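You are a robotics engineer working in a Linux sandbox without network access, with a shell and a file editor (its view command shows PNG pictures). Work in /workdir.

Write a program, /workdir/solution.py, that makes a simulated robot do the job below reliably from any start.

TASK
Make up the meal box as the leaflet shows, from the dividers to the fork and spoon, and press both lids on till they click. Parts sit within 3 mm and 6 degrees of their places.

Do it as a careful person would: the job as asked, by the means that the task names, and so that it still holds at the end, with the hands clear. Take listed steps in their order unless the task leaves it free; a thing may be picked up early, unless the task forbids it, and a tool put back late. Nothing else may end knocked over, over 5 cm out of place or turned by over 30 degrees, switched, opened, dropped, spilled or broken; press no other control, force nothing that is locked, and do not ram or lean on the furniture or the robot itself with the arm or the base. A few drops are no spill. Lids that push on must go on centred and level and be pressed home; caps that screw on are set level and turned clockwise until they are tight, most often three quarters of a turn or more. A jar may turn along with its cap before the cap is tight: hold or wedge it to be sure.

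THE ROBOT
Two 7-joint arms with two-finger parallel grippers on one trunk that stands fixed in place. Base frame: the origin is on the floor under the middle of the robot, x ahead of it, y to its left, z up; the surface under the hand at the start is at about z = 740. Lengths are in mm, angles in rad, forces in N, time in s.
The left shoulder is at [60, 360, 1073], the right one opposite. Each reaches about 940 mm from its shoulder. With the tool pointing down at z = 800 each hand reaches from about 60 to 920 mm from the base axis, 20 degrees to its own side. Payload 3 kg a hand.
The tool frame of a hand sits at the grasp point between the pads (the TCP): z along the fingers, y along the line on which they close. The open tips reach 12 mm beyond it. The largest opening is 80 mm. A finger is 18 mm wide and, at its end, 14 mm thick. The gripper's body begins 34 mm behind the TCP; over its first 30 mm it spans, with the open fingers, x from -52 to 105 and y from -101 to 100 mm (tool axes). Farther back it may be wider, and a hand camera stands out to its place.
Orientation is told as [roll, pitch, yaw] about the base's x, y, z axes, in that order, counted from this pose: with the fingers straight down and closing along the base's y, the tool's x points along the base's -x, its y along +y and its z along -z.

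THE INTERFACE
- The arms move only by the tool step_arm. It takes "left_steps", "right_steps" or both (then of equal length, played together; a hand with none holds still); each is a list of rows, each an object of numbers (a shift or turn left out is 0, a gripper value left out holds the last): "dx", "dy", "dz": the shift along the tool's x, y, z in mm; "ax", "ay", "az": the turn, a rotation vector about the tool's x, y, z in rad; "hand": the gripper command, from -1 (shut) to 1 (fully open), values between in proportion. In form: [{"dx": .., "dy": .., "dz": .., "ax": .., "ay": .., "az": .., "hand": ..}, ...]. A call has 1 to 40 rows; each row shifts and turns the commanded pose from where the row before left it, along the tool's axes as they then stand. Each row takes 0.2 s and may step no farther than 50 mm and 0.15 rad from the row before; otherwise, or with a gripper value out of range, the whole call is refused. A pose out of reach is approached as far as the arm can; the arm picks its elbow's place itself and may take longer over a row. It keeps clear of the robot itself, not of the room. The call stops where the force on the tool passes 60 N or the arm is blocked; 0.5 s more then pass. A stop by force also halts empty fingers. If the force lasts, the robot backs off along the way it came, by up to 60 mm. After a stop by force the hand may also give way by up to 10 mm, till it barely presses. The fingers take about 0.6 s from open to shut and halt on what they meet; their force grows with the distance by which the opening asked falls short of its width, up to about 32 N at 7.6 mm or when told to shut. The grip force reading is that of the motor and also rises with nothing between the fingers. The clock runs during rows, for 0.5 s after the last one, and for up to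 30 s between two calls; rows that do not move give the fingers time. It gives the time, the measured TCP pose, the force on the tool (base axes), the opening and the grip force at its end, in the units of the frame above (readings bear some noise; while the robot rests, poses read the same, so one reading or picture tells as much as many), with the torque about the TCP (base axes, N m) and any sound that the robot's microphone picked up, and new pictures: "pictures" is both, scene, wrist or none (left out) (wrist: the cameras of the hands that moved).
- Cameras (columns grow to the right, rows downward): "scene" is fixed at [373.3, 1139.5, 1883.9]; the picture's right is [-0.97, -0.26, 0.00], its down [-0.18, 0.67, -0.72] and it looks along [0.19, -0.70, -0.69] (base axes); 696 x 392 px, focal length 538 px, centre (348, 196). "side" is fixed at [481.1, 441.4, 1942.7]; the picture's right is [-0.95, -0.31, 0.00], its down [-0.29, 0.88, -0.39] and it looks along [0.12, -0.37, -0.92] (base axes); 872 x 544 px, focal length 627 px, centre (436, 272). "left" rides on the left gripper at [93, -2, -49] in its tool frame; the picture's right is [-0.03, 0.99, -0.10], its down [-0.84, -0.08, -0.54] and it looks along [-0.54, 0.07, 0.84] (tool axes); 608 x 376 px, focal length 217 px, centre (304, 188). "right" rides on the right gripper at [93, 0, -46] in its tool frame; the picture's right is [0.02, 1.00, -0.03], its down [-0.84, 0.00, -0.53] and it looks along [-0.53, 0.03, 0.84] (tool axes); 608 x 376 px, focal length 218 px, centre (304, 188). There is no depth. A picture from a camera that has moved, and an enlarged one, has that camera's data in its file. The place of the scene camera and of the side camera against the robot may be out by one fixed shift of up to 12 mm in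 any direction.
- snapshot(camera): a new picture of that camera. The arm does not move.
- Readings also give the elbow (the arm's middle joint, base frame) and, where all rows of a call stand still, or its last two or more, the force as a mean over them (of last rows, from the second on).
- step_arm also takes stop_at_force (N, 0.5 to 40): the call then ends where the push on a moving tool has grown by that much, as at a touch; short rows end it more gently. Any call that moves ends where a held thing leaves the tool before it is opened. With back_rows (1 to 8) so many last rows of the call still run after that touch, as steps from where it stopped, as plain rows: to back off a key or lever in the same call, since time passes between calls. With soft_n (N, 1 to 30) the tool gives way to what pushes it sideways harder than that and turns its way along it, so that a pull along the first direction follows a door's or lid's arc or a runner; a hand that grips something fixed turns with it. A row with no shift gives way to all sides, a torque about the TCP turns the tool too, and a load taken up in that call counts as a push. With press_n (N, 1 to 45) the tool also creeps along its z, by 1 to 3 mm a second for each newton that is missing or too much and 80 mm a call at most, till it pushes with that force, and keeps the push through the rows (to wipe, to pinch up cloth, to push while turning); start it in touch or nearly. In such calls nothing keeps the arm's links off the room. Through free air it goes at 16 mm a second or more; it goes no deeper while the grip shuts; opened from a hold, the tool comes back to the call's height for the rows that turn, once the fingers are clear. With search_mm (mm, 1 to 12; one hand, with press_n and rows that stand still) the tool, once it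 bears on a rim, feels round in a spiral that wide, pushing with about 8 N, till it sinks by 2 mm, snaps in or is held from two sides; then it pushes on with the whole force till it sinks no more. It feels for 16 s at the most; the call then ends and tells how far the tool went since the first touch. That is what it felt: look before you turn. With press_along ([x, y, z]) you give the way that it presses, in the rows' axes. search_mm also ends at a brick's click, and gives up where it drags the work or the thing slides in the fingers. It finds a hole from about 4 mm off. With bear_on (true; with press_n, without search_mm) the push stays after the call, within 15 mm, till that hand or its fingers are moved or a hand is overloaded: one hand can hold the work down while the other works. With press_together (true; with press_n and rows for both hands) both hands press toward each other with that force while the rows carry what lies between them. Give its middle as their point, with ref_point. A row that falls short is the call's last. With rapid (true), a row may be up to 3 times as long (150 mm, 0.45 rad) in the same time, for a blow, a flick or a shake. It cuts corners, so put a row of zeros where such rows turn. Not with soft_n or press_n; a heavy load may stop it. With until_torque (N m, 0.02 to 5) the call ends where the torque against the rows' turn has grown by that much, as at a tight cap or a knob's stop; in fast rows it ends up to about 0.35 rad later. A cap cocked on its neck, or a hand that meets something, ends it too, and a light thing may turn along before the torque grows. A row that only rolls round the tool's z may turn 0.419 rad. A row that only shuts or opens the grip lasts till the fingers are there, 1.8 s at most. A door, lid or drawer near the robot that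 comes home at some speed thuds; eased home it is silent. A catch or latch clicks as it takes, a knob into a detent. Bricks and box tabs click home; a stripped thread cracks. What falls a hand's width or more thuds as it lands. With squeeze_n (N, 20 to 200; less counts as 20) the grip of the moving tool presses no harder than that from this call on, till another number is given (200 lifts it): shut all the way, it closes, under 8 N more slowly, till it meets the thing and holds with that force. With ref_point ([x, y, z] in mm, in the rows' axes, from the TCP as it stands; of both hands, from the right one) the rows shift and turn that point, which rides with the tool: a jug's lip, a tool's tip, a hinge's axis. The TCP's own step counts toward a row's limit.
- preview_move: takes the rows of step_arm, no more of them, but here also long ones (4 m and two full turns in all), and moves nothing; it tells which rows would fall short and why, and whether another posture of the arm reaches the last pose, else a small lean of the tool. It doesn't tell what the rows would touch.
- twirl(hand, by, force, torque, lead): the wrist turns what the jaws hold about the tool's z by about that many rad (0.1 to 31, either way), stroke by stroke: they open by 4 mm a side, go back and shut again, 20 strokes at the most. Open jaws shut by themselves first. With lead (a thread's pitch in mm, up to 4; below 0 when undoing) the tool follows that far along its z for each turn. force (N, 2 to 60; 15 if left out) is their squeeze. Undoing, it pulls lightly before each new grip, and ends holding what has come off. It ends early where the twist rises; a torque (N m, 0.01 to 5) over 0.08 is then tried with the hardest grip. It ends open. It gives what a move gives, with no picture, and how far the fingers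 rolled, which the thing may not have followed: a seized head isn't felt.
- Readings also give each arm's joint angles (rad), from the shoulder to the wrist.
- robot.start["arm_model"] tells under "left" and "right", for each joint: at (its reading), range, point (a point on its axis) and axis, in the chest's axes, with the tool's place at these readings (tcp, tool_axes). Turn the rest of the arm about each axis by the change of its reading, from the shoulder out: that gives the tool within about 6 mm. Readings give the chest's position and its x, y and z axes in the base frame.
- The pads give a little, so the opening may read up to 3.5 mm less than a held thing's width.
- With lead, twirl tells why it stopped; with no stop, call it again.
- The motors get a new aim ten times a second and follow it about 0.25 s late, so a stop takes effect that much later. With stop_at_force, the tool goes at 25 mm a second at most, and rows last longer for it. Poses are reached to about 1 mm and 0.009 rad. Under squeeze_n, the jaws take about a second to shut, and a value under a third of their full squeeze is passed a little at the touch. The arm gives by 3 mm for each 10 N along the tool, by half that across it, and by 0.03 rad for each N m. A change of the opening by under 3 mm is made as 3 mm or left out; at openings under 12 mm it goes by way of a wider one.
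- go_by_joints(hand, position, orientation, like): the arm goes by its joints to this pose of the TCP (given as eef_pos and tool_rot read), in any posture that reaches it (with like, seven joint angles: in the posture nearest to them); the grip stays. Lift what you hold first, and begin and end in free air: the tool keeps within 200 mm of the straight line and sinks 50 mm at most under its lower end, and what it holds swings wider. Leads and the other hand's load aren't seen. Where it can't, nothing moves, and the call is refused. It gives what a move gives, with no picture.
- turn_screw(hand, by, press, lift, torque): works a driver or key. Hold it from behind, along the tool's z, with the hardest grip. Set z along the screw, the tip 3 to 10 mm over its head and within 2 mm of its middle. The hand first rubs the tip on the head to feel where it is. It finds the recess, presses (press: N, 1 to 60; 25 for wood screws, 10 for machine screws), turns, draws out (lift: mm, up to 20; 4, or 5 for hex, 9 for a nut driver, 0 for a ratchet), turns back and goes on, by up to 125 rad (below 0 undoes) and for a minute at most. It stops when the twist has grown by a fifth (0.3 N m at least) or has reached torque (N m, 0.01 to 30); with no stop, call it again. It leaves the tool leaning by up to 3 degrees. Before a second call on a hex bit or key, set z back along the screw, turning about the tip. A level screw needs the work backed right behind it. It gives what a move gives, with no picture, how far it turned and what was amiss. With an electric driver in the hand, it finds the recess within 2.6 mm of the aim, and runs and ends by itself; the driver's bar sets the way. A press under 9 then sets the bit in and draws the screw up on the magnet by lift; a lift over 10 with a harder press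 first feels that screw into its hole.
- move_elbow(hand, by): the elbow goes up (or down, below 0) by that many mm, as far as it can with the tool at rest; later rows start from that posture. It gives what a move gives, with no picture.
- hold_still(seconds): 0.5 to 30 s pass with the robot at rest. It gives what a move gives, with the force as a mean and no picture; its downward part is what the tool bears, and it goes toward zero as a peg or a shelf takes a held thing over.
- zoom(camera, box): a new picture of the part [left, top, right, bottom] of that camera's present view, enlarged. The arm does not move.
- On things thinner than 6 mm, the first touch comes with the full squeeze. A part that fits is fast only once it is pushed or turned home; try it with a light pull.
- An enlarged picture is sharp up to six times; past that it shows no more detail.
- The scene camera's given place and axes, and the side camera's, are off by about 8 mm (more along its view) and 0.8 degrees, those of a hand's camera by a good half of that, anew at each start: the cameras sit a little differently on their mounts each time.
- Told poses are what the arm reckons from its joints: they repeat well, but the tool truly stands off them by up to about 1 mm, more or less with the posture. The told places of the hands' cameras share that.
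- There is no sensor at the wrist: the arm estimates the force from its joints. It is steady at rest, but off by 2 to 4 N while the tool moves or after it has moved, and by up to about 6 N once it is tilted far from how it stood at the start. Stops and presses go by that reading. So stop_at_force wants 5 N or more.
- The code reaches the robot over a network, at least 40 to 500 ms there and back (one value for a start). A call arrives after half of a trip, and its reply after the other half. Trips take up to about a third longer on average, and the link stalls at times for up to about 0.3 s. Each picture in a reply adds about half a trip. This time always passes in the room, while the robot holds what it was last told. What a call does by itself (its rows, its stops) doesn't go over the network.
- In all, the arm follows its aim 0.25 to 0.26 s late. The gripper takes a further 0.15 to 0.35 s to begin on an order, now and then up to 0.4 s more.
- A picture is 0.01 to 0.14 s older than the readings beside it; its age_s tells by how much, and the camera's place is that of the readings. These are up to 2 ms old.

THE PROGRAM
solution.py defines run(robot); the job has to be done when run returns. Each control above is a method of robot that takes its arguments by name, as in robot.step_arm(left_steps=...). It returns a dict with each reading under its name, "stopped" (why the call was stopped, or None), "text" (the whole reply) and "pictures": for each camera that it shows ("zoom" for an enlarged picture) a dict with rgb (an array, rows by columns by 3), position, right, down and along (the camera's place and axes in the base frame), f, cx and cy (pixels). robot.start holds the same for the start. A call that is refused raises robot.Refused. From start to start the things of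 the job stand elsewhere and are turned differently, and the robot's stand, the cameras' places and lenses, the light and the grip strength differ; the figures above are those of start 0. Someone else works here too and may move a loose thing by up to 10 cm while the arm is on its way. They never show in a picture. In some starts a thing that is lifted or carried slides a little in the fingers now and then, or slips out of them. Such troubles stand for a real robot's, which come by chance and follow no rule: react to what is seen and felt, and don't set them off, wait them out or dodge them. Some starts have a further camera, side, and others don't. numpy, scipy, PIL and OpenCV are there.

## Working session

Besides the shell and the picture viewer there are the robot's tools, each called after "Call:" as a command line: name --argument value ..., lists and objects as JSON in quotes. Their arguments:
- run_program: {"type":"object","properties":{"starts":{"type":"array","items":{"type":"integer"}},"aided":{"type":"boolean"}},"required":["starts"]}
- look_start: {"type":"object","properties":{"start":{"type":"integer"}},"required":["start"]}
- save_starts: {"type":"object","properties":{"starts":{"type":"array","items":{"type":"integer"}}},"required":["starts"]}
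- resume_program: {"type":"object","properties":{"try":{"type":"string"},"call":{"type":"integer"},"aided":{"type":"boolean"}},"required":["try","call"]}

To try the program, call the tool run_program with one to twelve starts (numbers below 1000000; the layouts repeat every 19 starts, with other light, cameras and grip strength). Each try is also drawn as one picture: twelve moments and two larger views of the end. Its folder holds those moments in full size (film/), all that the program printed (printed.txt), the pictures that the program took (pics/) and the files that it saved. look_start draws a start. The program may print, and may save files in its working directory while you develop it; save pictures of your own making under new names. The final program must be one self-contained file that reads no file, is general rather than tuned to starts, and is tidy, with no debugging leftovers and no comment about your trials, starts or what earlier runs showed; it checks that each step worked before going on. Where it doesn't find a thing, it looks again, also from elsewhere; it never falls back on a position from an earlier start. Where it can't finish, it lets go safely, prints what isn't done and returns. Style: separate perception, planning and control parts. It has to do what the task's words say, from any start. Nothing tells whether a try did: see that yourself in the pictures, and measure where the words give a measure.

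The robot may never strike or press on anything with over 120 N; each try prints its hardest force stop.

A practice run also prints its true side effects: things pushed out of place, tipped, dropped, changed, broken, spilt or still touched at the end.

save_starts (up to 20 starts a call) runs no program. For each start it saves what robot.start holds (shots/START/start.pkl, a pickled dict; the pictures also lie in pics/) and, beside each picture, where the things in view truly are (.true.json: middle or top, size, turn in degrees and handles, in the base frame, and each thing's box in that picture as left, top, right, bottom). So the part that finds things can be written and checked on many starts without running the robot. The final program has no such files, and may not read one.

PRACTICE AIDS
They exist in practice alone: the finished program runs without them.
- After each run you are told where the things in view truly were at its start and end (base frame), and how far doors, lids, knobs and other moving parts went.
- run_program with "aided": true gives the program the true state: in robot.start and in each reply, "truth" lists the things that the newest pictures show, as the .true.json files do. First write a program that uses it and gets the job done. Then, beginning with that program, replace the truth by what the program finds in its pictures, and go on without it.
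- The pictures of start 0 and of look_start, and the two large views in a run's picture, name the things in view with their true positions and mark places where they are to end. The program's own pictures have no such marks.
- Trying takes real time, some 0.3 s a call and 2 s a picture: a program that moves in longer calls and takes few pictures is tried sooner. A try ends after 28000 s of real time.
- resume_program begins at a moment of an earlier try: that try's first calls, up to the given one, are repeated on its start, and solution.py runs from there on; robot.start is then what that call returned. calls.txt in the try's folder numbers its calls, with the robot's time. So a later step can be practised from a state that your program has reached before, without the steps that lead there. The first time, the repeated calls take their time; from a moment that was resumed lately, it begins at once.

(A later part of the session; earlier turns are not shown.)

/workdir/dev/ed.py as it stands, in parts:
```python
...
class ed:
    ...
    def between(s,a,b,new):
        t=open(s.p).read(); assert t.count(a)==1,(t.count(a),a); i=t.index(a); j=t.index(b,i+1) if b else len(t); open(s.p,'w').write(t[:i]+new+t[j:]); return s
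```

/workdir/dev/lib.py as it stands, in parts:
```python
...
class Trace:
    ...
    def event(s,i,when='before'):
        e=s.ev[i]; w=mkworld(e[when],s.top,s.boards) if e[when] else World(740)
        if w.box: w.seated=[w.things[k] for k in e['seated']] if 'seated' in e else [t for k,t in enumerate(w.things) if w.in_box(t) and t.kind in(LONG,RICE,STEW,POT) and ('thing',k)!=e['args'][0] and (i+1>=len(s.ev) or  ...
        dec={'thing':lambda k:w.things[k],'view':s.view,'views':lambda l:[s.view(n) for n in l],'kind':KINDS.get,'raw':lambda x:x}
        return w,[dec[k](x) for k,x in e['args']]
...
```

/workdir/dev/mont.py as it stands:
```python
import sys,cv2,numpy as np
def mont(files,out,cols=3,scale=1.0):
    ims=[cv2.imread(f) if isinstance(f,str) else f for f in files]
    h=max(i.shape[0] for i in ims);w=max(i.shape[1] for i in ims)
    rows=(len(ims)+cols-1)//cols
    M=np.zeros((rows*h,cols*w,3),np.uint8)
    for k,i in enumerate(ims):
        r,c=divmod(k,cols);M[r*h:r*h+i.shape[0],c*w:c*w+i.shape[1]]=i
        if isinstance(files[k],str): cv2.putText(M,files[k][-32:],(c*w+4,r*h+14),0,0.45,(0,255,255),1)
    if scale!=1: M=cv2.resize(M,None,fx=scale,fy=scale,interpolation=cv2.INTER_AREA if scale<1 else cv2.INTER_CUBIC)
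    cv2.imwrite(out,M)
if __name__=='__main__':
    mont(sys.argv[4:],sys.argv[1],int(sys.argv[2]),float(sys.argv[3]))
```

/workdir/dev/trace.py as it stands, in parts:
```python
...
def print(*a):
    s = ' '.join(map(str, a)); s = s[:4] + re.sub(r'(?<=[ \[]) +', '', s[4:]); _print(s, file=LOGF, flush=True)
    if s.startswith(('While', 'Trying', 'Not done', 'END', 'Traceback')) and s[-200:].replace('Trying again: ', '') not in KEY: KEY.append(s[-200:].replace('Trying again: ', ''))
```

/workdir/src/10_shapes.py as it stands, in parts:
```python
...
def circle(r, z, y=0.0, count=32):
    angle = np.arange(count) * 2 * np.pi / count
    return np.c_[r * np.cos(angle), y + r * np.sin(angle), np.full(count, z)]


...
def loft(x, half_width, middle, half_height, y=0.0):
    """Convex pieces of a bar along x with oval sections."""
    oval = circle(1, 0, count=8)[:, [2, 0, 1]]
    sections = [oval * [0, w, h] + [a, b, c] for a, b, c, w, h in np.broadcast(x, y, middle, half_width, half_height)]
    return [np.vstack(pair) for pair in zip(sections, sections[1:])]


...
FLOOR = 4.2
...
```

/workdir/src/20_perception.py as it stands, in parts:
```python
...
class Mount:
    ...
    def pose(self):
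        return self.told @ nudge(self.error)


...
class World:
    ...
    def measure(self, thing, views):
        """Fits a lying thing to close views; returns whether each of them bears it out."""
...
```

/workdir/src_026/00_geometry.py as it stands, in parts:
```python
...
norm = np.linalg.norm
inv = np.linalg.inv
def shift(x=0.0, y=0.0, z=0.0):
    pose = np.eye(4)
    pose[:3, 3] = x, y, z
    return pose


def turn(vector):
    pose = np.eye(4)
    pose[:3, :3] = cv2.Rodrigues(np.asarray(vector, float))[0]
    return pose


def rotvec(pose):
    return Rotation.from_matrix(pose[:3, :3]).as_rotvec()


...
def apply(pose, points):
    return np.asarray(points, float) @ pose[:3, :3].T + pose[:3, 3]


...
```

```bash
cd /workdir && cp -r src src_027 && cat > /tmp/p.py <<'EOF'
import sys; sys.path.insert(0,'/workdir/dev')
from ed import ed
e=ed('shapes')
e.between("    pieces = loft((-82, -78,","    pieces += [np.vstack(pair) for pair in zip(*tines)]",'''    pieces = loft((-82.2, -78, -68, -45, -20, 2, 18, 25, 35, 43, 50),
                  (3.2, 6.6, 7.1, 6.4, 5, 3.8, 4, 6.7, 11.6, 12.6, 12.7),
                  (1.8, 1.7, 1.85, 4.1, 7.4, 9.5, 8.35, 5.7, 3.6, 2.2, 2.1),
                  (0.9, 2.3, 1.9, 1.9, 2.1, 2.8, 2.1, 1.55, 1.15, 1, 1))
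    tines = [loft((49, 66, 82.2), (2.2, 2, 0.7), (1.4, 4.05, 10.1), (1, 1, 0.6), side * np.array([10.25, 9.45, 9.05]))
             for side in (-1, 1)]
''')
e.between("    pieces = loft((-78.3,","    on = [(-73, 2, 2)",'''    pieces = loft((-79, -74, -64, -42, -18, 4, 20, 26), (3.45, 6.75, 7.15, 6.45, 5, 3.85, 4.1, 6),
                  (2.1, 1.65, 2, 4.1, 7.5, 9.8, 9.2, 7.8), (1.2, 1.9, 1.9, 1.9, 2.25, 2.25, 2.25, 1.6))
    rim = loft((26, 32, 41, 51, 62, 71, 76, 79), (6.3, 12.25, 16.35, 17.55, 15.6, 11.55, 7.5, 2.5),
               (8.4, 8.5, 8.7, 8.9, 9.15, 9.35, 9.25, 9.3), 0.7)
    belly = [circle(1, z, count=12) * (a, b, 1) + (51, 0, 0) for a, b, z in ((19, 12.1, 3.6), (8, 5, 0.4))]
''')
EOF
python3 /tmp/p.py && python3 dev/build.py dev/trace.py && cat dev/lib.py && cat src/20_perception.py
```

```text
2304 lines
"""loads src/*.py into this namespace, plus helpers for the old datasets"""
import glob,sys,pickle,time,json,os
os.environ['OMP_NUM_THREADS']='1'
for _f in sorted(glob.glob('/workdir/src/*.py')): exec(compile(open(_f).read(),_f,'exec'))
sys.path.insert(0,'/workdir/dev')
from mont import mont
np.set_printoptions(precision=2,suppress=True,linewidth=170)
cv2.setNumThreads(1)
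NAMES={'meal box':BOX,'long divider':LONG,'short divider':SHORT,'short divider2':SHORT,'rice tub':RICE,'stew tub':STEW,'sauce pot':POT,'sauce pot lid':CAP,'takeaway fork':FORK,'takeaway spoon':SPOON,'meal box lid':LID,'meal box leaflet':LEAFLET}
DIRS=sorted(glob.glob('/workdir/runs/00[56]_*'),key=lambda s:int(s.split('start')[1]))
def campose(c):
    T=shift(*c['position']); U,_,V=np.linalg.svd(np.stack([c['right'],c['down'],c['along']],1)); T[:3,:3]=U@V; return T
def tpose(t): return shift(*t['centre'])@turn(Z*np.radians(t['yaw']))@shift(z=-t['size'][2]/2)
def old(d,cal=True):
    L=pickle.load(open(d+'/log.pkl','rb')); mounts={}; x=pickle.load(open('/workdir/dev/ba1.pkl','rb')); key='../runs/'+d.split('/')[-1]
    for h in('left','right'):
        Ms=[inv(l['tcp'])@campose(l['pic']) for l in L if l['hand']==h]
        mounts[h]=Mount(Ms[0]@nudge(np.median([difference(Ms[0],M) for M in Ms],0)))
        if cal: mounts[h].error=x[key,h].copy()
    vs=[]
    for l in L:
        c=l['pic']; tools={k:v[0] for k,v in l['tcps'].items()}; tools[l['hand']]=campose(c)@inv(mounts[l['hand']].told)
        v=View(c['rgb'],c['f'],np.array([c['cx'],c['cy']])-.5,l['hand'],mounts[l['hand']],tools,{k:v[1] for k,v in l['tcps'].items()}); v.tag=l['tag']; v.truth=l['truth']; vs.append(v)
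    return vs,mounts,truths(vs[:8]),x[key,'s'][0]
def truths(vs):
    th={}
    for v in vs:
        for t in v.truth:
            k=t['name']
            if k=='short divider' and k in th and norm(np.subtract(th[k]['centre'],t['centre']))>10: k+='2'
            th[k]=t
    return th
def draw(v,things,others=(),k=1,g=.7):
    im=(255*(v.rgb[...,::-1]/255.)**g).astype(np.uint8); im=cv2.resize(im,None,fx=k,fy=k,interpolation=cv2.INTER_CUBIC)
    for t in things:
        m=match(v,t,others,.7)
        for a,h in zip(v.pixels(m.points),m.hits): cv2.circle(im,tuple(np.round(((a+.5)*k-.5)*16).astype(int)),14,(0,255,255) if h else (255,0,255),-1,cv2.LINE_AA,4)
    return im[::-1,::-1].copy()
KINDS={k.name:k for k in NAMES.values()}
def mkworld(things,bare,boards):
    w=World(740); w.things=[Thing(KINDS[t[0]],*t[1:]) for t in things]; w.box=w.things[0]; w.table=w.box.pose[2,3]; w.scale=w.box.scale; w.top=bare; w.boards=boards; return w
def oldworlds():
    r={**pickle.load(open('/workdir/dev/id0.pkl','rb')),**pickle.load(open('/workdir/dev/id1.pkl','rb'))}
    return {int(d.split('start')[1]):mkworld(r[d][0],*r[d][2:]) for d in DIRS if d in r}
def topview(w,extra=(),label=''):
    im=np.zeros(w.top.shape+(3,),np.uint8); im[w.top>0]=170; im[w.boards>0]=(60,110,150)
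    for t,c in [(t,(0,0,255)) for t in w.things if not t.holder]+[(t,(255,0,0)) for t in extra]:
        for p in t.kind.body.pieces: cv2.polylines(im,[cv2.convexHull(np.c_[w.cells(apply(t.frame(),p))[::-1]].astype(np.int32))],True,c)
    im=im[::-1,::-1].copy(); cv2.putText(im,str(label),(5,20),0,.7,(0,255,255),2); return im
class Trace:
    def __init__(s,d):
        if not d.startswith('/'): d='/workdir/runs/'+d
        s.d=d; s.__dict__.update(pickle.load(open(d+'/trace.pkl','rb'))); s.mounts={h:Mount(m) for h,m in s.told.items()}
        s.files=dict(zip(sorted(s.views),sorted([f for f in glob.glob(d+'/pics/*.png') if '/000_' not in f],key=lambda f:int(os.path.basename(f).split('_')[0]))))
        for h,m in s.ev[-1]['mounts'].items(): s.mounts[h].error=m
    def view(s,n):
        f,c,h,tools,gaps,truth=s.views[n]; v=View(cv2.imread(s.files[n])[...,::-1].copy(),f,c,h,s.mounts[h],tools,gaps); v.n=n; v.truth=truth; return v
    def event(s,i,when='before'):
        e=s.ev[i]; w=mkworld(e[when],s.top,s.boards) if e[when] else World(740)
        if w.box: w.seated=[w.things[k] for k in e['seated']] if 'seated' in e else [t for k,t in enumerate(w.things) if w.in_box(t) and t.kind in(LONG,RICE,STEW,POT) and ('thing',k)!=e['args'][0] and (i+1>=len(s.ev) or s.ev[i+1]['args'][0]!=('thing',k))]
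        dec={'thing':lambda k:w.things[k],'view':s.view,'views':lambda l:[s.view(n) for n in l],'kind':KINDS.get,'raw':lambda x:x}
        return w,[dec[k](x) for k,x in e['args']]
    def pics(s,i,when='after'):
        w,a=s.event(i,when); vs=[v for x in a for v in (x if isinstance(x,list) else [x]) if isinstance(v,View)]
        ts=[t for t in a if isinstance(t,Thing)] or w.things
        return [draw(v,ts,w.things) for v in vs]


# ======================================================================================
# Perception: things, pictures, and fitting the one to the other
# ======================================================================================

@dataclass(eq=False)
class Thing:
    kind: Kind
    pose: np.ndarray                    # in the base frame, or in the tool frame of its holder
    scale: float = 1.0
    holder: str = None
    lost: bool = False                  # whether it has left this pose and has to be searched for

    def frame(self, tools=None):
        """Takes nominal shape points to the base frame."""
        parent = tools[self.holder] if self.holder else np.eye(4)
        return parent @ self.pose @ np.diag([self.scale] * 3 + [1.0])

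    @property
    def middle(self):
        return apply(self.pose, self.scale * (self.kind.body.low + self.kind.body.high) / 2)

    @property
    def radius(self):
        return self.scale * norm(self.kind.body.high - self.kind.body.low) / 2

    @property
    def skin(self):
        return apply(self.pose, self.scale * self.kind.body.skin)


def hand_things(hand, gap):
    fingers = [Thing(FINGER, turn(Z * angle) @ shift(y=gap / 2), holder=hand) for angle in (0, np.pi)]
    return fingers + [Thing(PALM, np.eye(4), holder=hand)]


@dataclass(eq=False)
class Mount:
    """Where a hand's camera sits in its tool frame: as told, and the error found by calibration."""
    told: np.ndarray
    error: np.ndarray = field(default_factory=lambda: np.zeros(6))

    @property
    def pose(self):
        return self.told @ nudge(self.error)


@dataclass(eq=False)
class View:
    """A picture from a hand's camera, with the state of both hands when it was taken."""
    rgb: np.ndarray
    focal: float
    centre: np.ndarray
    hand: str
    mount: Mount
    tools: dict
    gaps: dict

    @property
    def camera(self):
        return self.tools[self.hand] @ self.mount.pose

    @property
    def hands(self):
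        return [thing for hand, gap in self.gaps.items() for thing in hand_things(hand, gap)]

    @property
    def fingers(self):
        return hand_things(self.hand, self.gaps[self.hand])[:2]

    def pixels(self, points):
        """Where points given in the camera's frame fall in the picture."""
        return self.centre + self.focal * points[:, :2] / points[:, 2:]

    def shows(self, pixels, margin=5):
        return ((pixels > margin) & (pixels < np.array(self.rgb.shape[1::-1]) - 1 - margin)).all(1)

    def uncovered(self, things):
        """A mask of the pixels that neither the hands nor these things cover."""
        mask = np.ones(self.rgb.shape[:2], np.uint8)
        for thing in self.hands + list(things):
            to_camera = inv(self.camera) @ thing.frame(self.tools)
            for piece in (thing.kind.opaque or thing.kind.body).pieces:
                corners = in_front(apply(to_camera, piece))
                if len(corners) and not (thing.kind is PALM and thing.holder == self.hand and piece[:, 0].min() > 0):
                    cv2.fillConvexPoly(mask, cv2.convexHull(self.pixels(corners).astype(np.int32)), 0)
        return cv2.erode(mask, np.ones((5, 5), np.uint8))


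def in_front(corners, depth=8.0):
    """The part of a convex piece that lies before the camera."""
    front, back = corners[corners[:, 2] >= depth], corners[corners[:, 2] < depth]
    if not len(front) or not len(back):
        return front
    t = (front[:, None, 2:] - depth) / (front[:, None, 2:] - back[None, :, 2:])
    return np.vstack([front, (front[:, None] * (1 - t) + back[None] * t).reshape(-1, 3)])


# ---- Colours and the first search ----------------------------------------------------

def colour_maps(view):
    """How much each pixel has each colour, judged against the table as the picture shows it."""
    logs = np.log(cv2.GaussianBlur(view.rgb.astype(np.float32), (0, 0), 0.6) + 8)
    sample = logs[::4, ::4].reshape(-1, 3)
    sample = sample[sample[:, 2] >= np.percentile(sample[:, 2], 60)]
    logs -= np.median(sample, axis=0)
    light, u, v = logs.mean(2), logs[..., 0] - logs[..., 1], logs[..., 1] - logs[..., 2]
    grey = ramp(np.abs(u + v), 0.32, 0.16)
    detail = np.abs(light - cv2.GaussianBlur(light, (0, 0), 2))
    rough = cv2.medianBlur(cv2.blur(detail, (3, 3)), 5)
    return {
        "red": ramp(u - v, 0.25, 0.5) * ramp(u, 0.35, 0.55) * ramp(logs[..., 0], -1.5, -1.1),
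        "orange": ramp(u + v, 0.55, 0.8) * ramp(v, 0.15, 0.3) * ramp(u, 0.25, 0.38),
        "green": ramp(v - u, 0.35, 0.65) * ramp(-u, 0.05, 0.2),
        "dark": ramp(-light, 0.4, 0.8) * ramp(u + v, 0.35, 0.2) * ramp(-u, 0.3, 0.15),
        "sauce": ramp(-light, 0.8, 1.4) * ramp(-logs[..., 0], 0.7, 1.1),
        "rice": grey * ramp(light, -0.6, -0.3) * (ramp(light, -0.1, 0.3) + ramp(rough, 0.012, 0.035)) / 2,
        "stew": ramp(u + v, 0.2, 0.4) * ramp(u, -0.1, 0.05) * ramp(rough, 0.025, 0.06),
        "print": ramp(-light, -0.1, 0.8),
        "light": np.clip(light, -1.5, 0.3),
        "board": ramp(u + v, 0.12, 0.25),
    }


def level_map(views, images, masks, corner, shape, grain):
    """The mean of the views' images on a level grid, and how well each cell is seen."""
    total, seen = np.zeros((2, *shape), np.float32)
    for view, image, mask in zip(views, images, masks):
        lens = np.array([[view.focal, 0, view.centre[0]], [0, view.focal, view.centre[1]], [0, 0, 1]])
        mapping = lens @ inv(view.camera)[:3] @ np.c_[np.r_[Y * grain, 0], np.r_[X * grain, 0], np.r_[corner, 1]]
        depth = np.add.outer(mapping[2, 1] * np.arange(shape[0], dtype=np.float32),
                             mapping[2, 0] * np.arange(shape[1], dtype=np.float32) + mapping[2, 2])
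        value, weight = (cv2.warpPerspective(layer, mapping, shape[::-1], flags=cv2.WARP_INVERSE_MAP | cv2.INTER_LINEAR)
                         for layer in (image, mask))
        weight = weight * (depth > 30) / (1 + (depth / 400) ** 2)
        total += weight * value
        seen += weight
    return total / np.maximum(seen, 1e-6), seen


def spot(kind, scale, views, window, feet, known=(), count=3):
    """Likely places of a kind, best first. Window: x and y ranges; feet: the range of its foot's height."""
    pattern, grain = kind.pattern, kind.pattern.grain
    probes = np.vstack([pattern.on, pattern.off]) * scale
    weights = np.r_[np.full(len(pattern.on), 1 / len(pattern.on)), np.full(len(pattern.off), -1 / len(pattern.off))]
    span = norm(probes[:, :2], axis=1).max()
    yaws = np.arange(0, 2 * np.pi / kind.folds, 1.5 * grain / span) if kind.folds else [0.0]
    heights = np.concatenate([apply(face, probes)[:, 2] for face in kind.faces])
    pad = 2 * span + 20
    corner = np.array([window[0][0] - pad, window[1][0] - pad, feet[0] + heights.min() - grain])
    size = (np.array([window[0][1] + pad, window[1][1] + pad, feet[1] + heights.max() + 3 * grain]) - corner) / grain
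    size = tuple(int(n) for n in size)
    images, masks = [colour_maps(view)[pattern.colour] for view in views], [view.uncovered(known) for view in views]
    levels = [level_map(views, images, masks, corner + Z * grain * k, size[:2], grain) for k in range(size[2])]
    volume = np.stack([(mean * seen + 0.05) / (seen + 0.15) for mean, seen in levels], -1)
    strides = np.array([size[1] * size[2], size[2], 1])
    edge = int(pad / grain)
    found = []
    for face in kind.faces:
        anchor = apply(face, probes[0])
        low, high = ((np.array(feet) + anchor[2] - corner[2]) / grain).round().astype(int)
        cells = np.argwhere(volume[edge:-edge, edge:-edge, low:high + 1] > 0.35) + (edge, edge, low)
        if not len(cells):
            continue
        turns = [turn(Z * yaw) @ shift(*-anchor) @ face for yaw in yaws]
        offsets = [(apply(pose, probes) / grain).round().astype(int) @ strides for pose in turns]
        scores = np.array([volume.ravel()[(cells @ strides)[:, None] + offset] @ weights for offset in offsets])
        for cell in np.argsort(-scores.max(0))[:400]:
            best = scores[:, cell].argmax()
            found.append((scores[best, cell], Thing(kind, shift(*(corner + grain * cells[cell])) @ turns[best], scale)))
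    places = []
    for score, thing in sorted(found, key=lambda entry: -entry[0]):
        if len(places) < count and all(norm(thing.middle - other.middle) > 25 for _, other in places):
            places.append((score, thing))
    return places


# ---- Outlines and their fit ----------------------------------------------------------

# For each tone: what is added to red, green and blue before taking their logarithms, and its measure from these.
TONES = {"dark": (100, lambda r, g, b: -0.67 * (r + g + b)),
         "light": (10, lambda r, g, b: 0.33 * (r + g + b)),
         "shade": (10, lambda r, g, b: -0.5 * (r + g)),
         "red": (10, lambda r, g, b: np.maximum(r - g, 0)),
         "orange": (10, lambda r, g, b: np.maximum(np.minimum(1.5 * (r - g), g - b), 0.2)),
         "green": (10, lambda r, g, b: np.maximum(g - np.maximum(r, b), -0.03)),
         "white": (10, lambda r, g, b: 0.5 * g + 0.8 * b),
         "yellow": (10, lambda r, g, b: 0.2 * r + 1.1 * g - 0.8 * b),
         "any": (10, lambda r, g, b: 0.3 * g + b - 0.4 * r)}
# The things before which an outline of a tone does not stand out.
CAMOUFLAGE = {"dark": (POT, LID, FINGER), "red": DIVIDERS, "orange": (STEW,), "green": CUTLERY}


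def silhouette(view, pieces, overlap, spacing=5.0):
    """Points along the outline of convex pieces (camera frame), and its outward normals in the picture."""
    starts, ends, first = [], [], [0]
    for corners in filter(len, map(in_front, pieces)):
        ring = corners[cv2.convexHull(view.pixels(corners).astype(np.float32), returnPoints=False)[:, 0]]
        starts.append(ring)
        ends.append(np.roll(ring, -1, axis=0))
        first.append(first[-1] + len(ring))
    if not starts:
        return np.zeros((0, 3)), np.zeros((0, 2))
    a, b = np.vstack(starts), np.vstack(ends)
    sides = view.pixels(b) - view.pixels(a)
    lengths = norm(sides, axis=1) + 1e-9
    normals = sides[:, ::-1] * (1, -1) / lengths[:, None]
    run = np.r_[0, np.cumsum(lengths)]
    stations = np.arange(spacing / 2, run[-1], spacing)
    side = np.searchsorted(run, stations) - 1
< truncated lines 280-393 >
...epth * np.c_[found.normals, -(found.normals * points[:, :2] / depth).sum(1)]
                columns = {drift: slope} if thing.holder != view.hand else {}
                if view.mount in mounts:
                    columns[view.mount] = -np.c_[slope, np.cross(points, slope)]
                if thing in leeways:
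                    tally[thing][index] = found.hits.sum(), len(points)
                    origin = (inv(view.camera) @ thing.frame(view.tools))[:3, 3]
                    columns["size"] = ((points - origin) * slope).sum(1, keepdims=True)
                for mover in movers.get(thing, ()):
                    to_pivot = inv(view.tools.get(mover.holder, np.eye(4)) @ pivots[mover]) @ view.camera
                    levers, turned = apply(to_pivot, points) - state[slots[mover][:3]], slope @ to_pivot[:3, :3].T
                    columns[mover] = np.c_[turned, np.cross(levers, turned)]
                used, rows = np.concatenate([slots[key] for key in columns]), np.hstack(list(columns.values()))
                normal[np.ix_(used, used)] += rows.T @ (found.weights[:, None] * rows)
                pull[used] += rows.T @ (found.weights * found.offsets)
        state += np.linalg.solve(normal, pull)
        for thing, (pose, scale) in begun.items():
            for mover in movers[thing]:
                pose = pivots[mover] @ nudge(state[slots[mover]]) @ inv(pivots[mover]) @ pose
            thing.pose, thing.scale = pose, scale * (1 + state[-1])
        for mount in mounts:
            mount.error = state[slots[mount]]
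    return tally


def quality(tally):
    """The share of an outline that lies on edges; low where little of it is in sight."""
    hits, seen = np.reshape(tally, (-1, 2)).sum(0)
    return hits / (seen + 5)


# ---- What is known of the table ------------------------------------------------------

COARSE = (7, 5, 4, 3, 2, 1.5, 1, 0.7)           # how far from an outline its edges are sought, round by round
FINE = (3, 2, 1.5, 1, 0.7, 0.7)
PLAY = (1, 1, 0.3, 0.005, 0.005, 0.02)          # the leeway of a part in the box against the box


def leeway(thing):
    """How far the thing's pose may be off: shifts and turns."""
    if thing.holder:
        return 5, 0.1, 5, 0.02, 0.15, 0.02
    if thing.kind is BOX:
        return 10, 10, 1e-3, 1e-6, 1e-6, 0.2
    return 10, 10, 10, 0.015 if thing.kind in (LONG, SHORT, LID) else 0.2, 0.2, 0.2


def refine(thing, views, others, reaches=COARSE):
    return fit({thing: leeway(thing)}, views, others, reaches)[thing]


def refine_from(thing, poses, views, others, enough=0.75, reaches=COARSE):
    """Fits the thing from several first guesses, keeps the best fit and returns its quality."""
    best, best_pose = -1.0, None
    for pose in poses:
        thing.pose = pose
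        merit = quality(refine(thing, views, others, reaches))
        if merit > best + 0.02:
            best, best_pose = merit, thing.pose
        if best > enough:
            break
    thing.pose = best_pose
    return best


def refine_lengthwise(thing, views, others):
    """Fits an oblong thing anew from the place along its length that suits the views best; returns the quality."""
    others = [other for other in others if other is not thing]

    def merit(pose):
        found = [match(view, replace(thing, pose=pose), others, 1.0) for view in views]
        return quality([(each.hits.sum(), len(each.hits)) for each in found])

    length = min(70, thing.kind.body.high[0])
    best = max((thing.pose @ shift(x) for x in np.arange(-length, length, 1.0)), key=merit)
    return refine_from(thing, [thing.pose, best], views, others, enough=1, reaches=FINE[1:])


def align_on_fingers(mount, views):
    """Finds roughly where a camera sits, from its views of its own hand's pads."""
    trials = []
    for guess in grid((0, 4, -4), [0], (0, 9, -9)):
        mount.error = np.r_[guess, 0, 0, 0]
        fit({}, views, [], (8, 5, 3, 3, 2, 1.5, 1), [mount])
        trials.append((sum(match(view, finger, [], 0.7).hits.sum() for view in views for finger in view.fingers), mount.error))
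    mount.error = max(trials, key=lambda trial: trial[0])[1]


def tilted_guesses(thing):
    """The thing's pose, and the same as if it lay on a board's edge."""
    angle = min(0.25, 12 / thing.radius)
    axes = [sign * thing.pose[:3, k] for k in (1, 0) if leeway(thing)[3 + k] > 0.1 for sign in (1, -1)]
    return [thing.pose] + [about(thing.middle, turn(axis * angle)) @ thing.pose for axis in axes]


def beyond_edge(brightness):
    """The cells of a map that lie beyond the table's near edge: the straight line where it gets bright."""
    rows, columns = np.indices(brightness.shape)
    rise = np.clip(np.roll(brightness, -2, axis=0) - np.roll(brightness, 2, axis=0), -0.15, 0.15)
    rise[:2] = rise[-2:] = 0
    best, top = -np.inf, None
    for slope in np.arange(-0.6, 0.6, 0.005):
        line = np.round(rows + slope * columns).astype(int) + columns.max()
        votes = np.bincount(line.ravel(), rise.ravel())
        if votes.max() > best:
            best, top = votes.max(), np.uint8(line > votes.argmax())
    return top


class World:
    """The things on the table, the table's height, and maps of the table top and of the boards on it."""
    WINDOW = ((420, 1060), (-720, 760))
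    GRAIN = 2.5

    def __init__(self, table):
        self.table = table
        self.things = []
        self.seated = []                # the parts that have been seen to sit in their places
        self.snags = []                 # where fingertips met something that was not seen
        self.box = self.scale = None
        self.top = self.boards = np.zeros([int((high - low) / self.GRAIN) for low, high in self.WINDOW], np.uint8)

    def find_box(self, views, feet):
        """Finds the box, and with it the table's height and the set's size; the ring tells its way round."""
        best = 0.4
        guesses = [spot(BOX, scale, views, self.WINDOW, feet, count=1) for scale in (0.94, 1.0, 1.06)]
        for (_, guess), quarter in itertools.product(sum(guesses, []), range(4)):
            box = replace(guess, pose=guess.pose @ turn(Z * quarter * np.pi / 2))
            tally = fit({box: (20, 20, 20, 1e-6, 1e-6, 0.3)}, views, [], (20, 16, 12, 9) + COARSE, sizing=True)
            if quality(tally[box]) > best:
                best, self.box, self.things = quality(tally[box]), box, [box]
                self.table, self.scale = box.pose[2, 3], box.scale
        return self.box

    def calibrate(self, views, mounts):
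        """Finds the cameras' true places on the hands, from views of the box and of the fingers."""
        fit({self.box: (20, 20, 20, 1e-6, 1e-6, 0.3)}, views, self.things, (5, 4) + FINE, mounts, sizing=True)
        self.table, self.scale = self.box.pose[2, 3], self.box.scale

    def find_leaflet(self, views):
        places = spot(LEAFLET, 1.0, views, ((950, 1350), (-600, 600)), (self.table, self.table), self.things, count=1)
        self.things += [leaflet for score, leaflet in places if score > 0.35]

    def identify(self, kind, views, window=WINDOW, apart_from=(), highest=20):
        """The thing of this kind that fits the views best, not counting those known; None if none fits."""
        known = [thing for thing in self.things if thing not in apart_from]
        best, best_merit = None, 0.85
        for score, thing in spot(kind, self.scale, views, window, (self.table - 1, self.table + highest), known):
            if score + 1 > best_merit + 0.1:
                merit = score + refine_from(thing, tilted_guesses(thing), views, known)
                if merit > best_merit:
                    best, best_merit = thing, merit
        return best

    def map_ground(self, views):
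        ((x0, _), (y0, _)), shape = self.WINDOW, self.top.shape
        masks = [view.uncovered(self.things) for view in views]

        def from_above(colour, height):
            images = [colour_maps(view)[colour] for view in views]
            mean, seen = level_map(views, images, masks, (x0, y0, self.table + height), shape, self.GRAIN)
            total, weight = (cv2.GaussianBlur(layer, (0, 0), 0.8) + 0.01 * cv2.GaussianBlur(layer, (0, 0), 5)
                             for layer in (mean * seen, seen))
            return total / (weight + 1e-7)

        self.top = beyond_edge(from_above("light", 0))
        self.boards = np.zeros(shape, np.uint8)
        wood = cv2.morphologyEx(np.uint8(from_above("board", BOARD_Z) > 0.5) & self.top, cv2.MORPH_OPEN, np.ones((3, 3)))
        for patch in cv2.findContours(wood, cv2.RETR_EXTERNAL, cv2.CHAIN_APPROX_SIMPLE)[0]:
            if cv2.contourArea(patch) * self.GRAIN ** 2 > 10000:
                cv2.fillConvexPoly(self.boards, cv2.convexHull(patch), 1)

    def cells(self, points):
        """Indices into the maps for points of the base frame."""
        return tuple(np.clip(np.round((points[..., k] - low) / self.GRAIN), 0, (high - low) // self.GRAIN - 1).astype(int)
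                     for k, (low, high) in enumerate(self.WINDOW))

    def ground(self, points):
        return self.table + BOARD_Z * self.boards[self.cells(points)]

    def in_box(self, thing):
        x, y, _ = apply(inv(self.box.frame()), thing.middle)
        return thing is not self.box and not thing.holder and abs(x) < BOX_X and abs(y) < BOX_Y

    def move_box(self, pose, contents=None):
        """Gives the box a new pose; what is in it goes along."""
        change = pose @ inv(self.box.pose)
        for thing in [*(filter(self.in_box, self.things) if contents is None else contents), self.box]:
            thing.pose = change @ thing.pose

    def track_box(self, views):
        """Fits the box, which slides easily, with the large parts in it; returns whether the views bear it out."""
        group = [self.box] + [part for part in self.seated if part.kind in (LONG, RICE, STEW)]
        others = [thing for thing in self.things if thing not in group]
        best, best_pose = 0.45, None
        for x, y in sorted(itertools.product((0, 8, -8), repeat=2), key=np.count_nonzero):
            change = self.box.pose @ shift(x, y) @ inv(self.box.pose)
            box, *parts = [replace(thing, pose=change @ thing.pose) for thing in group]
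            tally = fit({box: leeway(box), **dict.fromkeys(parts, PLAY)}, views, others + [box] + parts, COARSE,
                        carriers=dict.fromkeys(parts, box))
            if quality(list(tally.values())) > best:
                best, best_pose = quality(list(tally.values())), box.pose
            if best > 0.78:
                break
        if best_pose is not None:
            self.move_box(best_pose)
        return best_pose is not None

    def refind(self, thing, views, window):
        """Looks for a thing anew in a window; returns whether it was found."""
        if thing is self.box:
            return self.refind_box(views, window)
        found = self.identify(thing.kind, views, window, [other for other in self.things if other.lost], highest=50)
        if found:
            thing.pose = found.pose
        return bool(found)

    def refind_box(self, views, window):
        """Looks for the box anew, by its own look or by that of a part in it."""
        before, contents = self.box.pose, list(filter(self.in_box, self.things))
        guesses = [[guess.pose @ turn(Z * quarter * np.pi / 2) for quarter in range(4)]
                   for _, guess in spot(BOX, self.scale, views, window, (self.table, self.table), count=1)]
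        for part in (part for part in contents if part.kind in (LONG, RICE, STEW)):
            found = self.identify(part.kind, views, window, contents + [self.box])
            if found:
                guesses.append([found.pose @ turn(Z * angle) @ inv(part.pose) @ before for angle in (0, np.pi)])
        for turns in guesses:
            self.move_box(at_height(levelled(max(turns, key=lambda pose: pose[:3, 0] @ before[:3, 0])), self.table), contents)
            if self.track_box(views):
                return True
        self.move_box(before, contents)
        return False

    def measure(self, thing, views):
        """Fits a lying thing to close views; returns whether each of them bears it out."""
        if thing is self.box:
            return self.track_box(views)
        before = thing.pose
        aside = [before @ shift(y=y) for y in (5, -5)]
        merit = refine_from(thing, tilted_guesses(thing) + aside, views, self.things)
        if thing.kind in CUTLERY:
            over = about(thing.middle, turn(thing.pose[:3, 0] * np.pi)) @ thing.pose
            merit = refine_from(thing, [thing.pose, over], views, self.things, enough=1)
        if thing.kind in (LONG, SHORT, LID):
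            merit = refine_lengthwise(thing, views, self.things)
        tally = refine(thing, views, self.things, FINE[-2:])
        if not views or merit < 0.4 or min(map(quality, tally)) < 0.25:
            thing.pose = before
            return False
        return True

    def measure_load(self, thing, views):
        """Fits a held thing, which may have slid in the fingers; returns whether the views bear it out."""
        before = thing.pose
        slides = [shift(x, 0, z) @ turn(Y * pitch) @ before for x, z, pitch in
                  sorted(itertools.product((0, 8, -8), (0, 6), (0, 0.15, -0.15, 0.35, -0.35)), key=np.count_nonzero)]
        merit = refine_from(thing, slides, views, self.things, enough=0.6)
        if thing.kind.folds:
            merit = refine_lengthwise(thing, views, self.things)
        if merit < 0.3:
            thing.pose = before
            return False
        return True

    def match_up(self, thing, base, views):
        """Fits a held thing together with what it is to go on; returns the latter's pose as the holder reckons it."""
        group = [self.box] + [part for part in self.seated if part.kind in (LONG, RICE, STEW) or part is base]
        box, *parts = trials = [replace(member) for member in group]
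        others = [other for other in self.things if other not in group] + trials
        leeways = {thing: leeway(thing), box: (3, 3, 0.7, 1e-6, 1e-6, 0.05), **dict.fromkeys(parts, PLAY)}
        fit(leeways, views, others, (4,) + FINE, carriers=dict.fromkeys(parts, box))
        return trials[group.index(base)].pose

    def missing(self, view, target):
        """The loose things round a target, itself included, that the view should show and does not."""
        gone = []
        for thing in self.things:
            loose = thing.kind.outlines and not thing.holder and not self.in_box(thing)
            if loose and norm(thing.middle - target.middle) < 130 + thing.radius:
                trial, others = replace(thing), [other for other in self.things if other is not thing]
                tally = refine(trial, [view], others, FINE[1:] if thing is target else COARSE)
                if tally[0, 1] > 20 and quality(tally) < (0.3 if thing is target else 0.2):
                    gone.append(thing)
        return gone
```

```bash
cd /workdir/dev && cat > bias.py <<'EOF'
from lib import *
res={'fork':[], 'spoon':[]}
for d in sorted(sum([glob.glob('/workdir/runs/'+a.replace('_','_start')) for a in sys.argv[2:]],[])):
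    if not os.path.exists(d+'/trace.pkl'): continue
    t=Trace(d)
    for nm,yy in (('fork',-35),('spoon',-68)):
        if nm!=sys.argv[1]: continue
        ids=[i for i,e in enumerate(t.ev) if e['name']=='measure' and e['after'][e['args'][0][1]][0]==nm and norm((e['after'][e['args'][0][1]][1]-e['after'][0][1])[:2,3])<100]
        for i in sorted(set(ids[:1]+ids[-1:])):
            w,x=t.event(i); ok=w.measure(*x); th=x[0]
            T={q['name']:q for v in x[1] for q in v.truth or []}
            if 'meal box' not in T or 'takeaway '+nm not in T: continue
            b=T['meal box']; B=inv(shift(*b['centre'])@turn(Z*np.radians(b['yaw']))); q=T['takeaway '+nm]
            true=(apply(B,q['centre'])-Y*yy*w.scale)[:2]
            P=inv(w.box.pose@shift(0,yy*w.scale,FLOOR*w.scale))@th.pose; m=apply(inv(th.pose),th.middle); me=apply(P,m)-m
            r=np.degrees(rotvec(P)); ty=(q['yaw']-b['yaw']+180)%360-180
            res[nm].append(np.r_[true-me[:2],me[2],r[:2],ty-r[2]])
            print(d[-11:],i,nm,ok,res[nm][-1].round(1).tolist(),q.get('tilt',0))
for k,v in res.items():
    if v: print(k,np.median(v,0),np.std(v,0))
EOF
(python3 bias.py fork '027_*' > /tmp/f.txt & python3 bias.py spoon '027_*' > /tmp/s.txt; wait); cat /tmp/f.txt /tmp/s.txt
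```

```text
027_start19 72 fork True [0.3, 0.2, 0.3, 0.8, -0.6, -0.2] 0
027_start19 84 fork True [1.4, -0.1, 0.1, -0.9, -0.2, -0.2] 0
027_start23 70 fork True [0.9, 0.2, 0.0, 1.3, -0.1, 0.2] 0
027_start23 84 fork True [1.3, 0.4, 0.1, 1.2, -0.1, 0.8] 0
027_start24 66 fork True [0.9, -0.5, -0.3, 0.5, -0.2, 0.4] 0
027_start24 78 fork True [1.3, 0.1, 0.1, 0.0, -0.2, 0.1] 0
027_start26 72 fork True [0.2, -0.4, -0.1, -0.3, 0.1, 0.1] 0
027_start26 84 fork True [0.1, 0.7, 0.7, 0.3, -0.4, -0.0] 0
027_start27 66 fork True [0.9, 0.6, -0.2, 0.0, -0.3, 0.5] 0
027_start27 78 fork True [0.5, -0.9, -0.2, 1.6, -0.3, 0.0] 0
027_start29 70 fork True [1.1, -0.2, -0.1, -0.0, -0.2, 0.3] 0
027_start29 82 fork True [0.6, 0.1, 0.3, -0.1, -0.2, 0.4] 0
027_start30 70 fork True [0.5, -0.1, -0.1, 0.5, -0.0, 0.0] 0
027_start30 84 fork True [2.0, -0.1, -0.2, 0.5, -0.3, 0.4] 0
027_start31 66 fork True [1.2, -0.2, -0.2, 0.3, -0.5, 0.2] 0
027_start31 78 fork True [1.0, -0.2, -0.1, 0.2, -0.6, 0.7] 0
027_start32 68 fork True [1.5, -0.3, -0.9, -0.7, -0.2, -0.1] 0
027_start32 151 fork True [0.9, -0.7, -0.3, -0.6, -0.3, -0.2] 0
027_start33 68 fork True [-0.2, 0.1, 0.4, -0.4, -0.4, -0.2] 0
027_start33 82 fork True [-0.1, 0.9, 0.4, -0.1, -0.3, -0.1] 0
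027_start36 66 fork True [-0.4, -0.7, 0.6, 0.6, -0.2, -0.6] 0
027_start36 68 fork True [0.5, -0.4, 0.8, 1.1, -0.3, -0.4] 0
027_start55 68 fork True [0.4, -0.2, -0.4, 0.2, -0.2, 0.3] 0
027_start55 81 fork True [0.3, -0.1, 0.1, 3.0, -0.3, -0.5] 0
fork [ 0.74 -0.14 -0.02  0.24 -0.25  0.06] [0.58 0.43 0.38 0.84 0.15 0.35]
027_start19 80 spoon True [-0.1, 0.4, 0.1, -4.0, -0.6, 0.3] 0
027_start19 86 spoon True [-0.1, -0.2, 0.5, -0.9, -0.6, -0.6] 0
027_start23 78 spoon True [-0.5, 0.2, 0.6, 1.7, -0.6, -0.1] 0
027_start23 86 spoon True [0.2, 0.2, 0.2, -1.9, -0.4, 0.1] 0
027_start24 74 spoon True [0.4, -0.1, -0.0, -0.2, -0.7, 0.3] 0
027_start24 80 spoon True [0.4, 0.2, 0.2, -0.7, -0.4, 0.6] 0
027_start26 80 spoon True [-0.8, -0.2, -0.4, -2.7, -0.4, 0.1] 0
027_start26 86 spoon True [0.3, -0.1, 0.2, -2.2, -0.5, 0.8] 0
027_start27 74 spoon True [0.3, -0.9, 0.1, -0.7, -0.8, 0.2] 0
027_start27 80 spoon True [-0.1, -0.9, -0.3, -1.0, -0.9, -0.4] 0
027_start29 78 spoon True [-0.3, 0.4, -0.1, -1.1, -0.5, -0.2] 0
027_start29 84 spoon True [-0.3, 1.1, -0.3, -1.1, -0.3, 0.2] 0
027_start30 80 spoon True [0.1, -0.6, 0.6, -1.6, -0.7, 0.3] 0
027_start30 86 spoon True [0.3, 0.9, 0.3, -1.2, -0.4, 0.5] 0
027_start31 74 spoon True [0.7, -0.2, 0.2, 1.8, -0.9, 0.5] 0
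027_start31 80 spoon True [-0.4, -0.1, 0.2, -0.3, -0.7, 0.5] 0
027_start32 76 spoon True [-0.6, -0.2, 0.2, -2.2, -0.2, 0.2] 0
027_start32 153 spoon True [-1.8, 0.0, -0.3, -4.5, -0.7, -0.1] 0
027_start33 78 spoon True [-0.8, 0.3, 0.7, -0.7, -0.7, 0.2] 0
027_start33 84 spoon True [0.1, 0.2, 0.5, -1.2, -0.4, 0.3] 0
027_start55 77 spoon True [-0.9, -0.5, 0.6, -0.4, -0.7, 0.1] 0
027_start55 83 spoon True [-0.6, -0.5, 0.7, -1.1, -0.8, 0.1] 0
spoon [-0.12 -0.07  0.18 -1.09 -0.6   0.17] [0.55 0.49 0.33 1.42 0.19 0.32]
```

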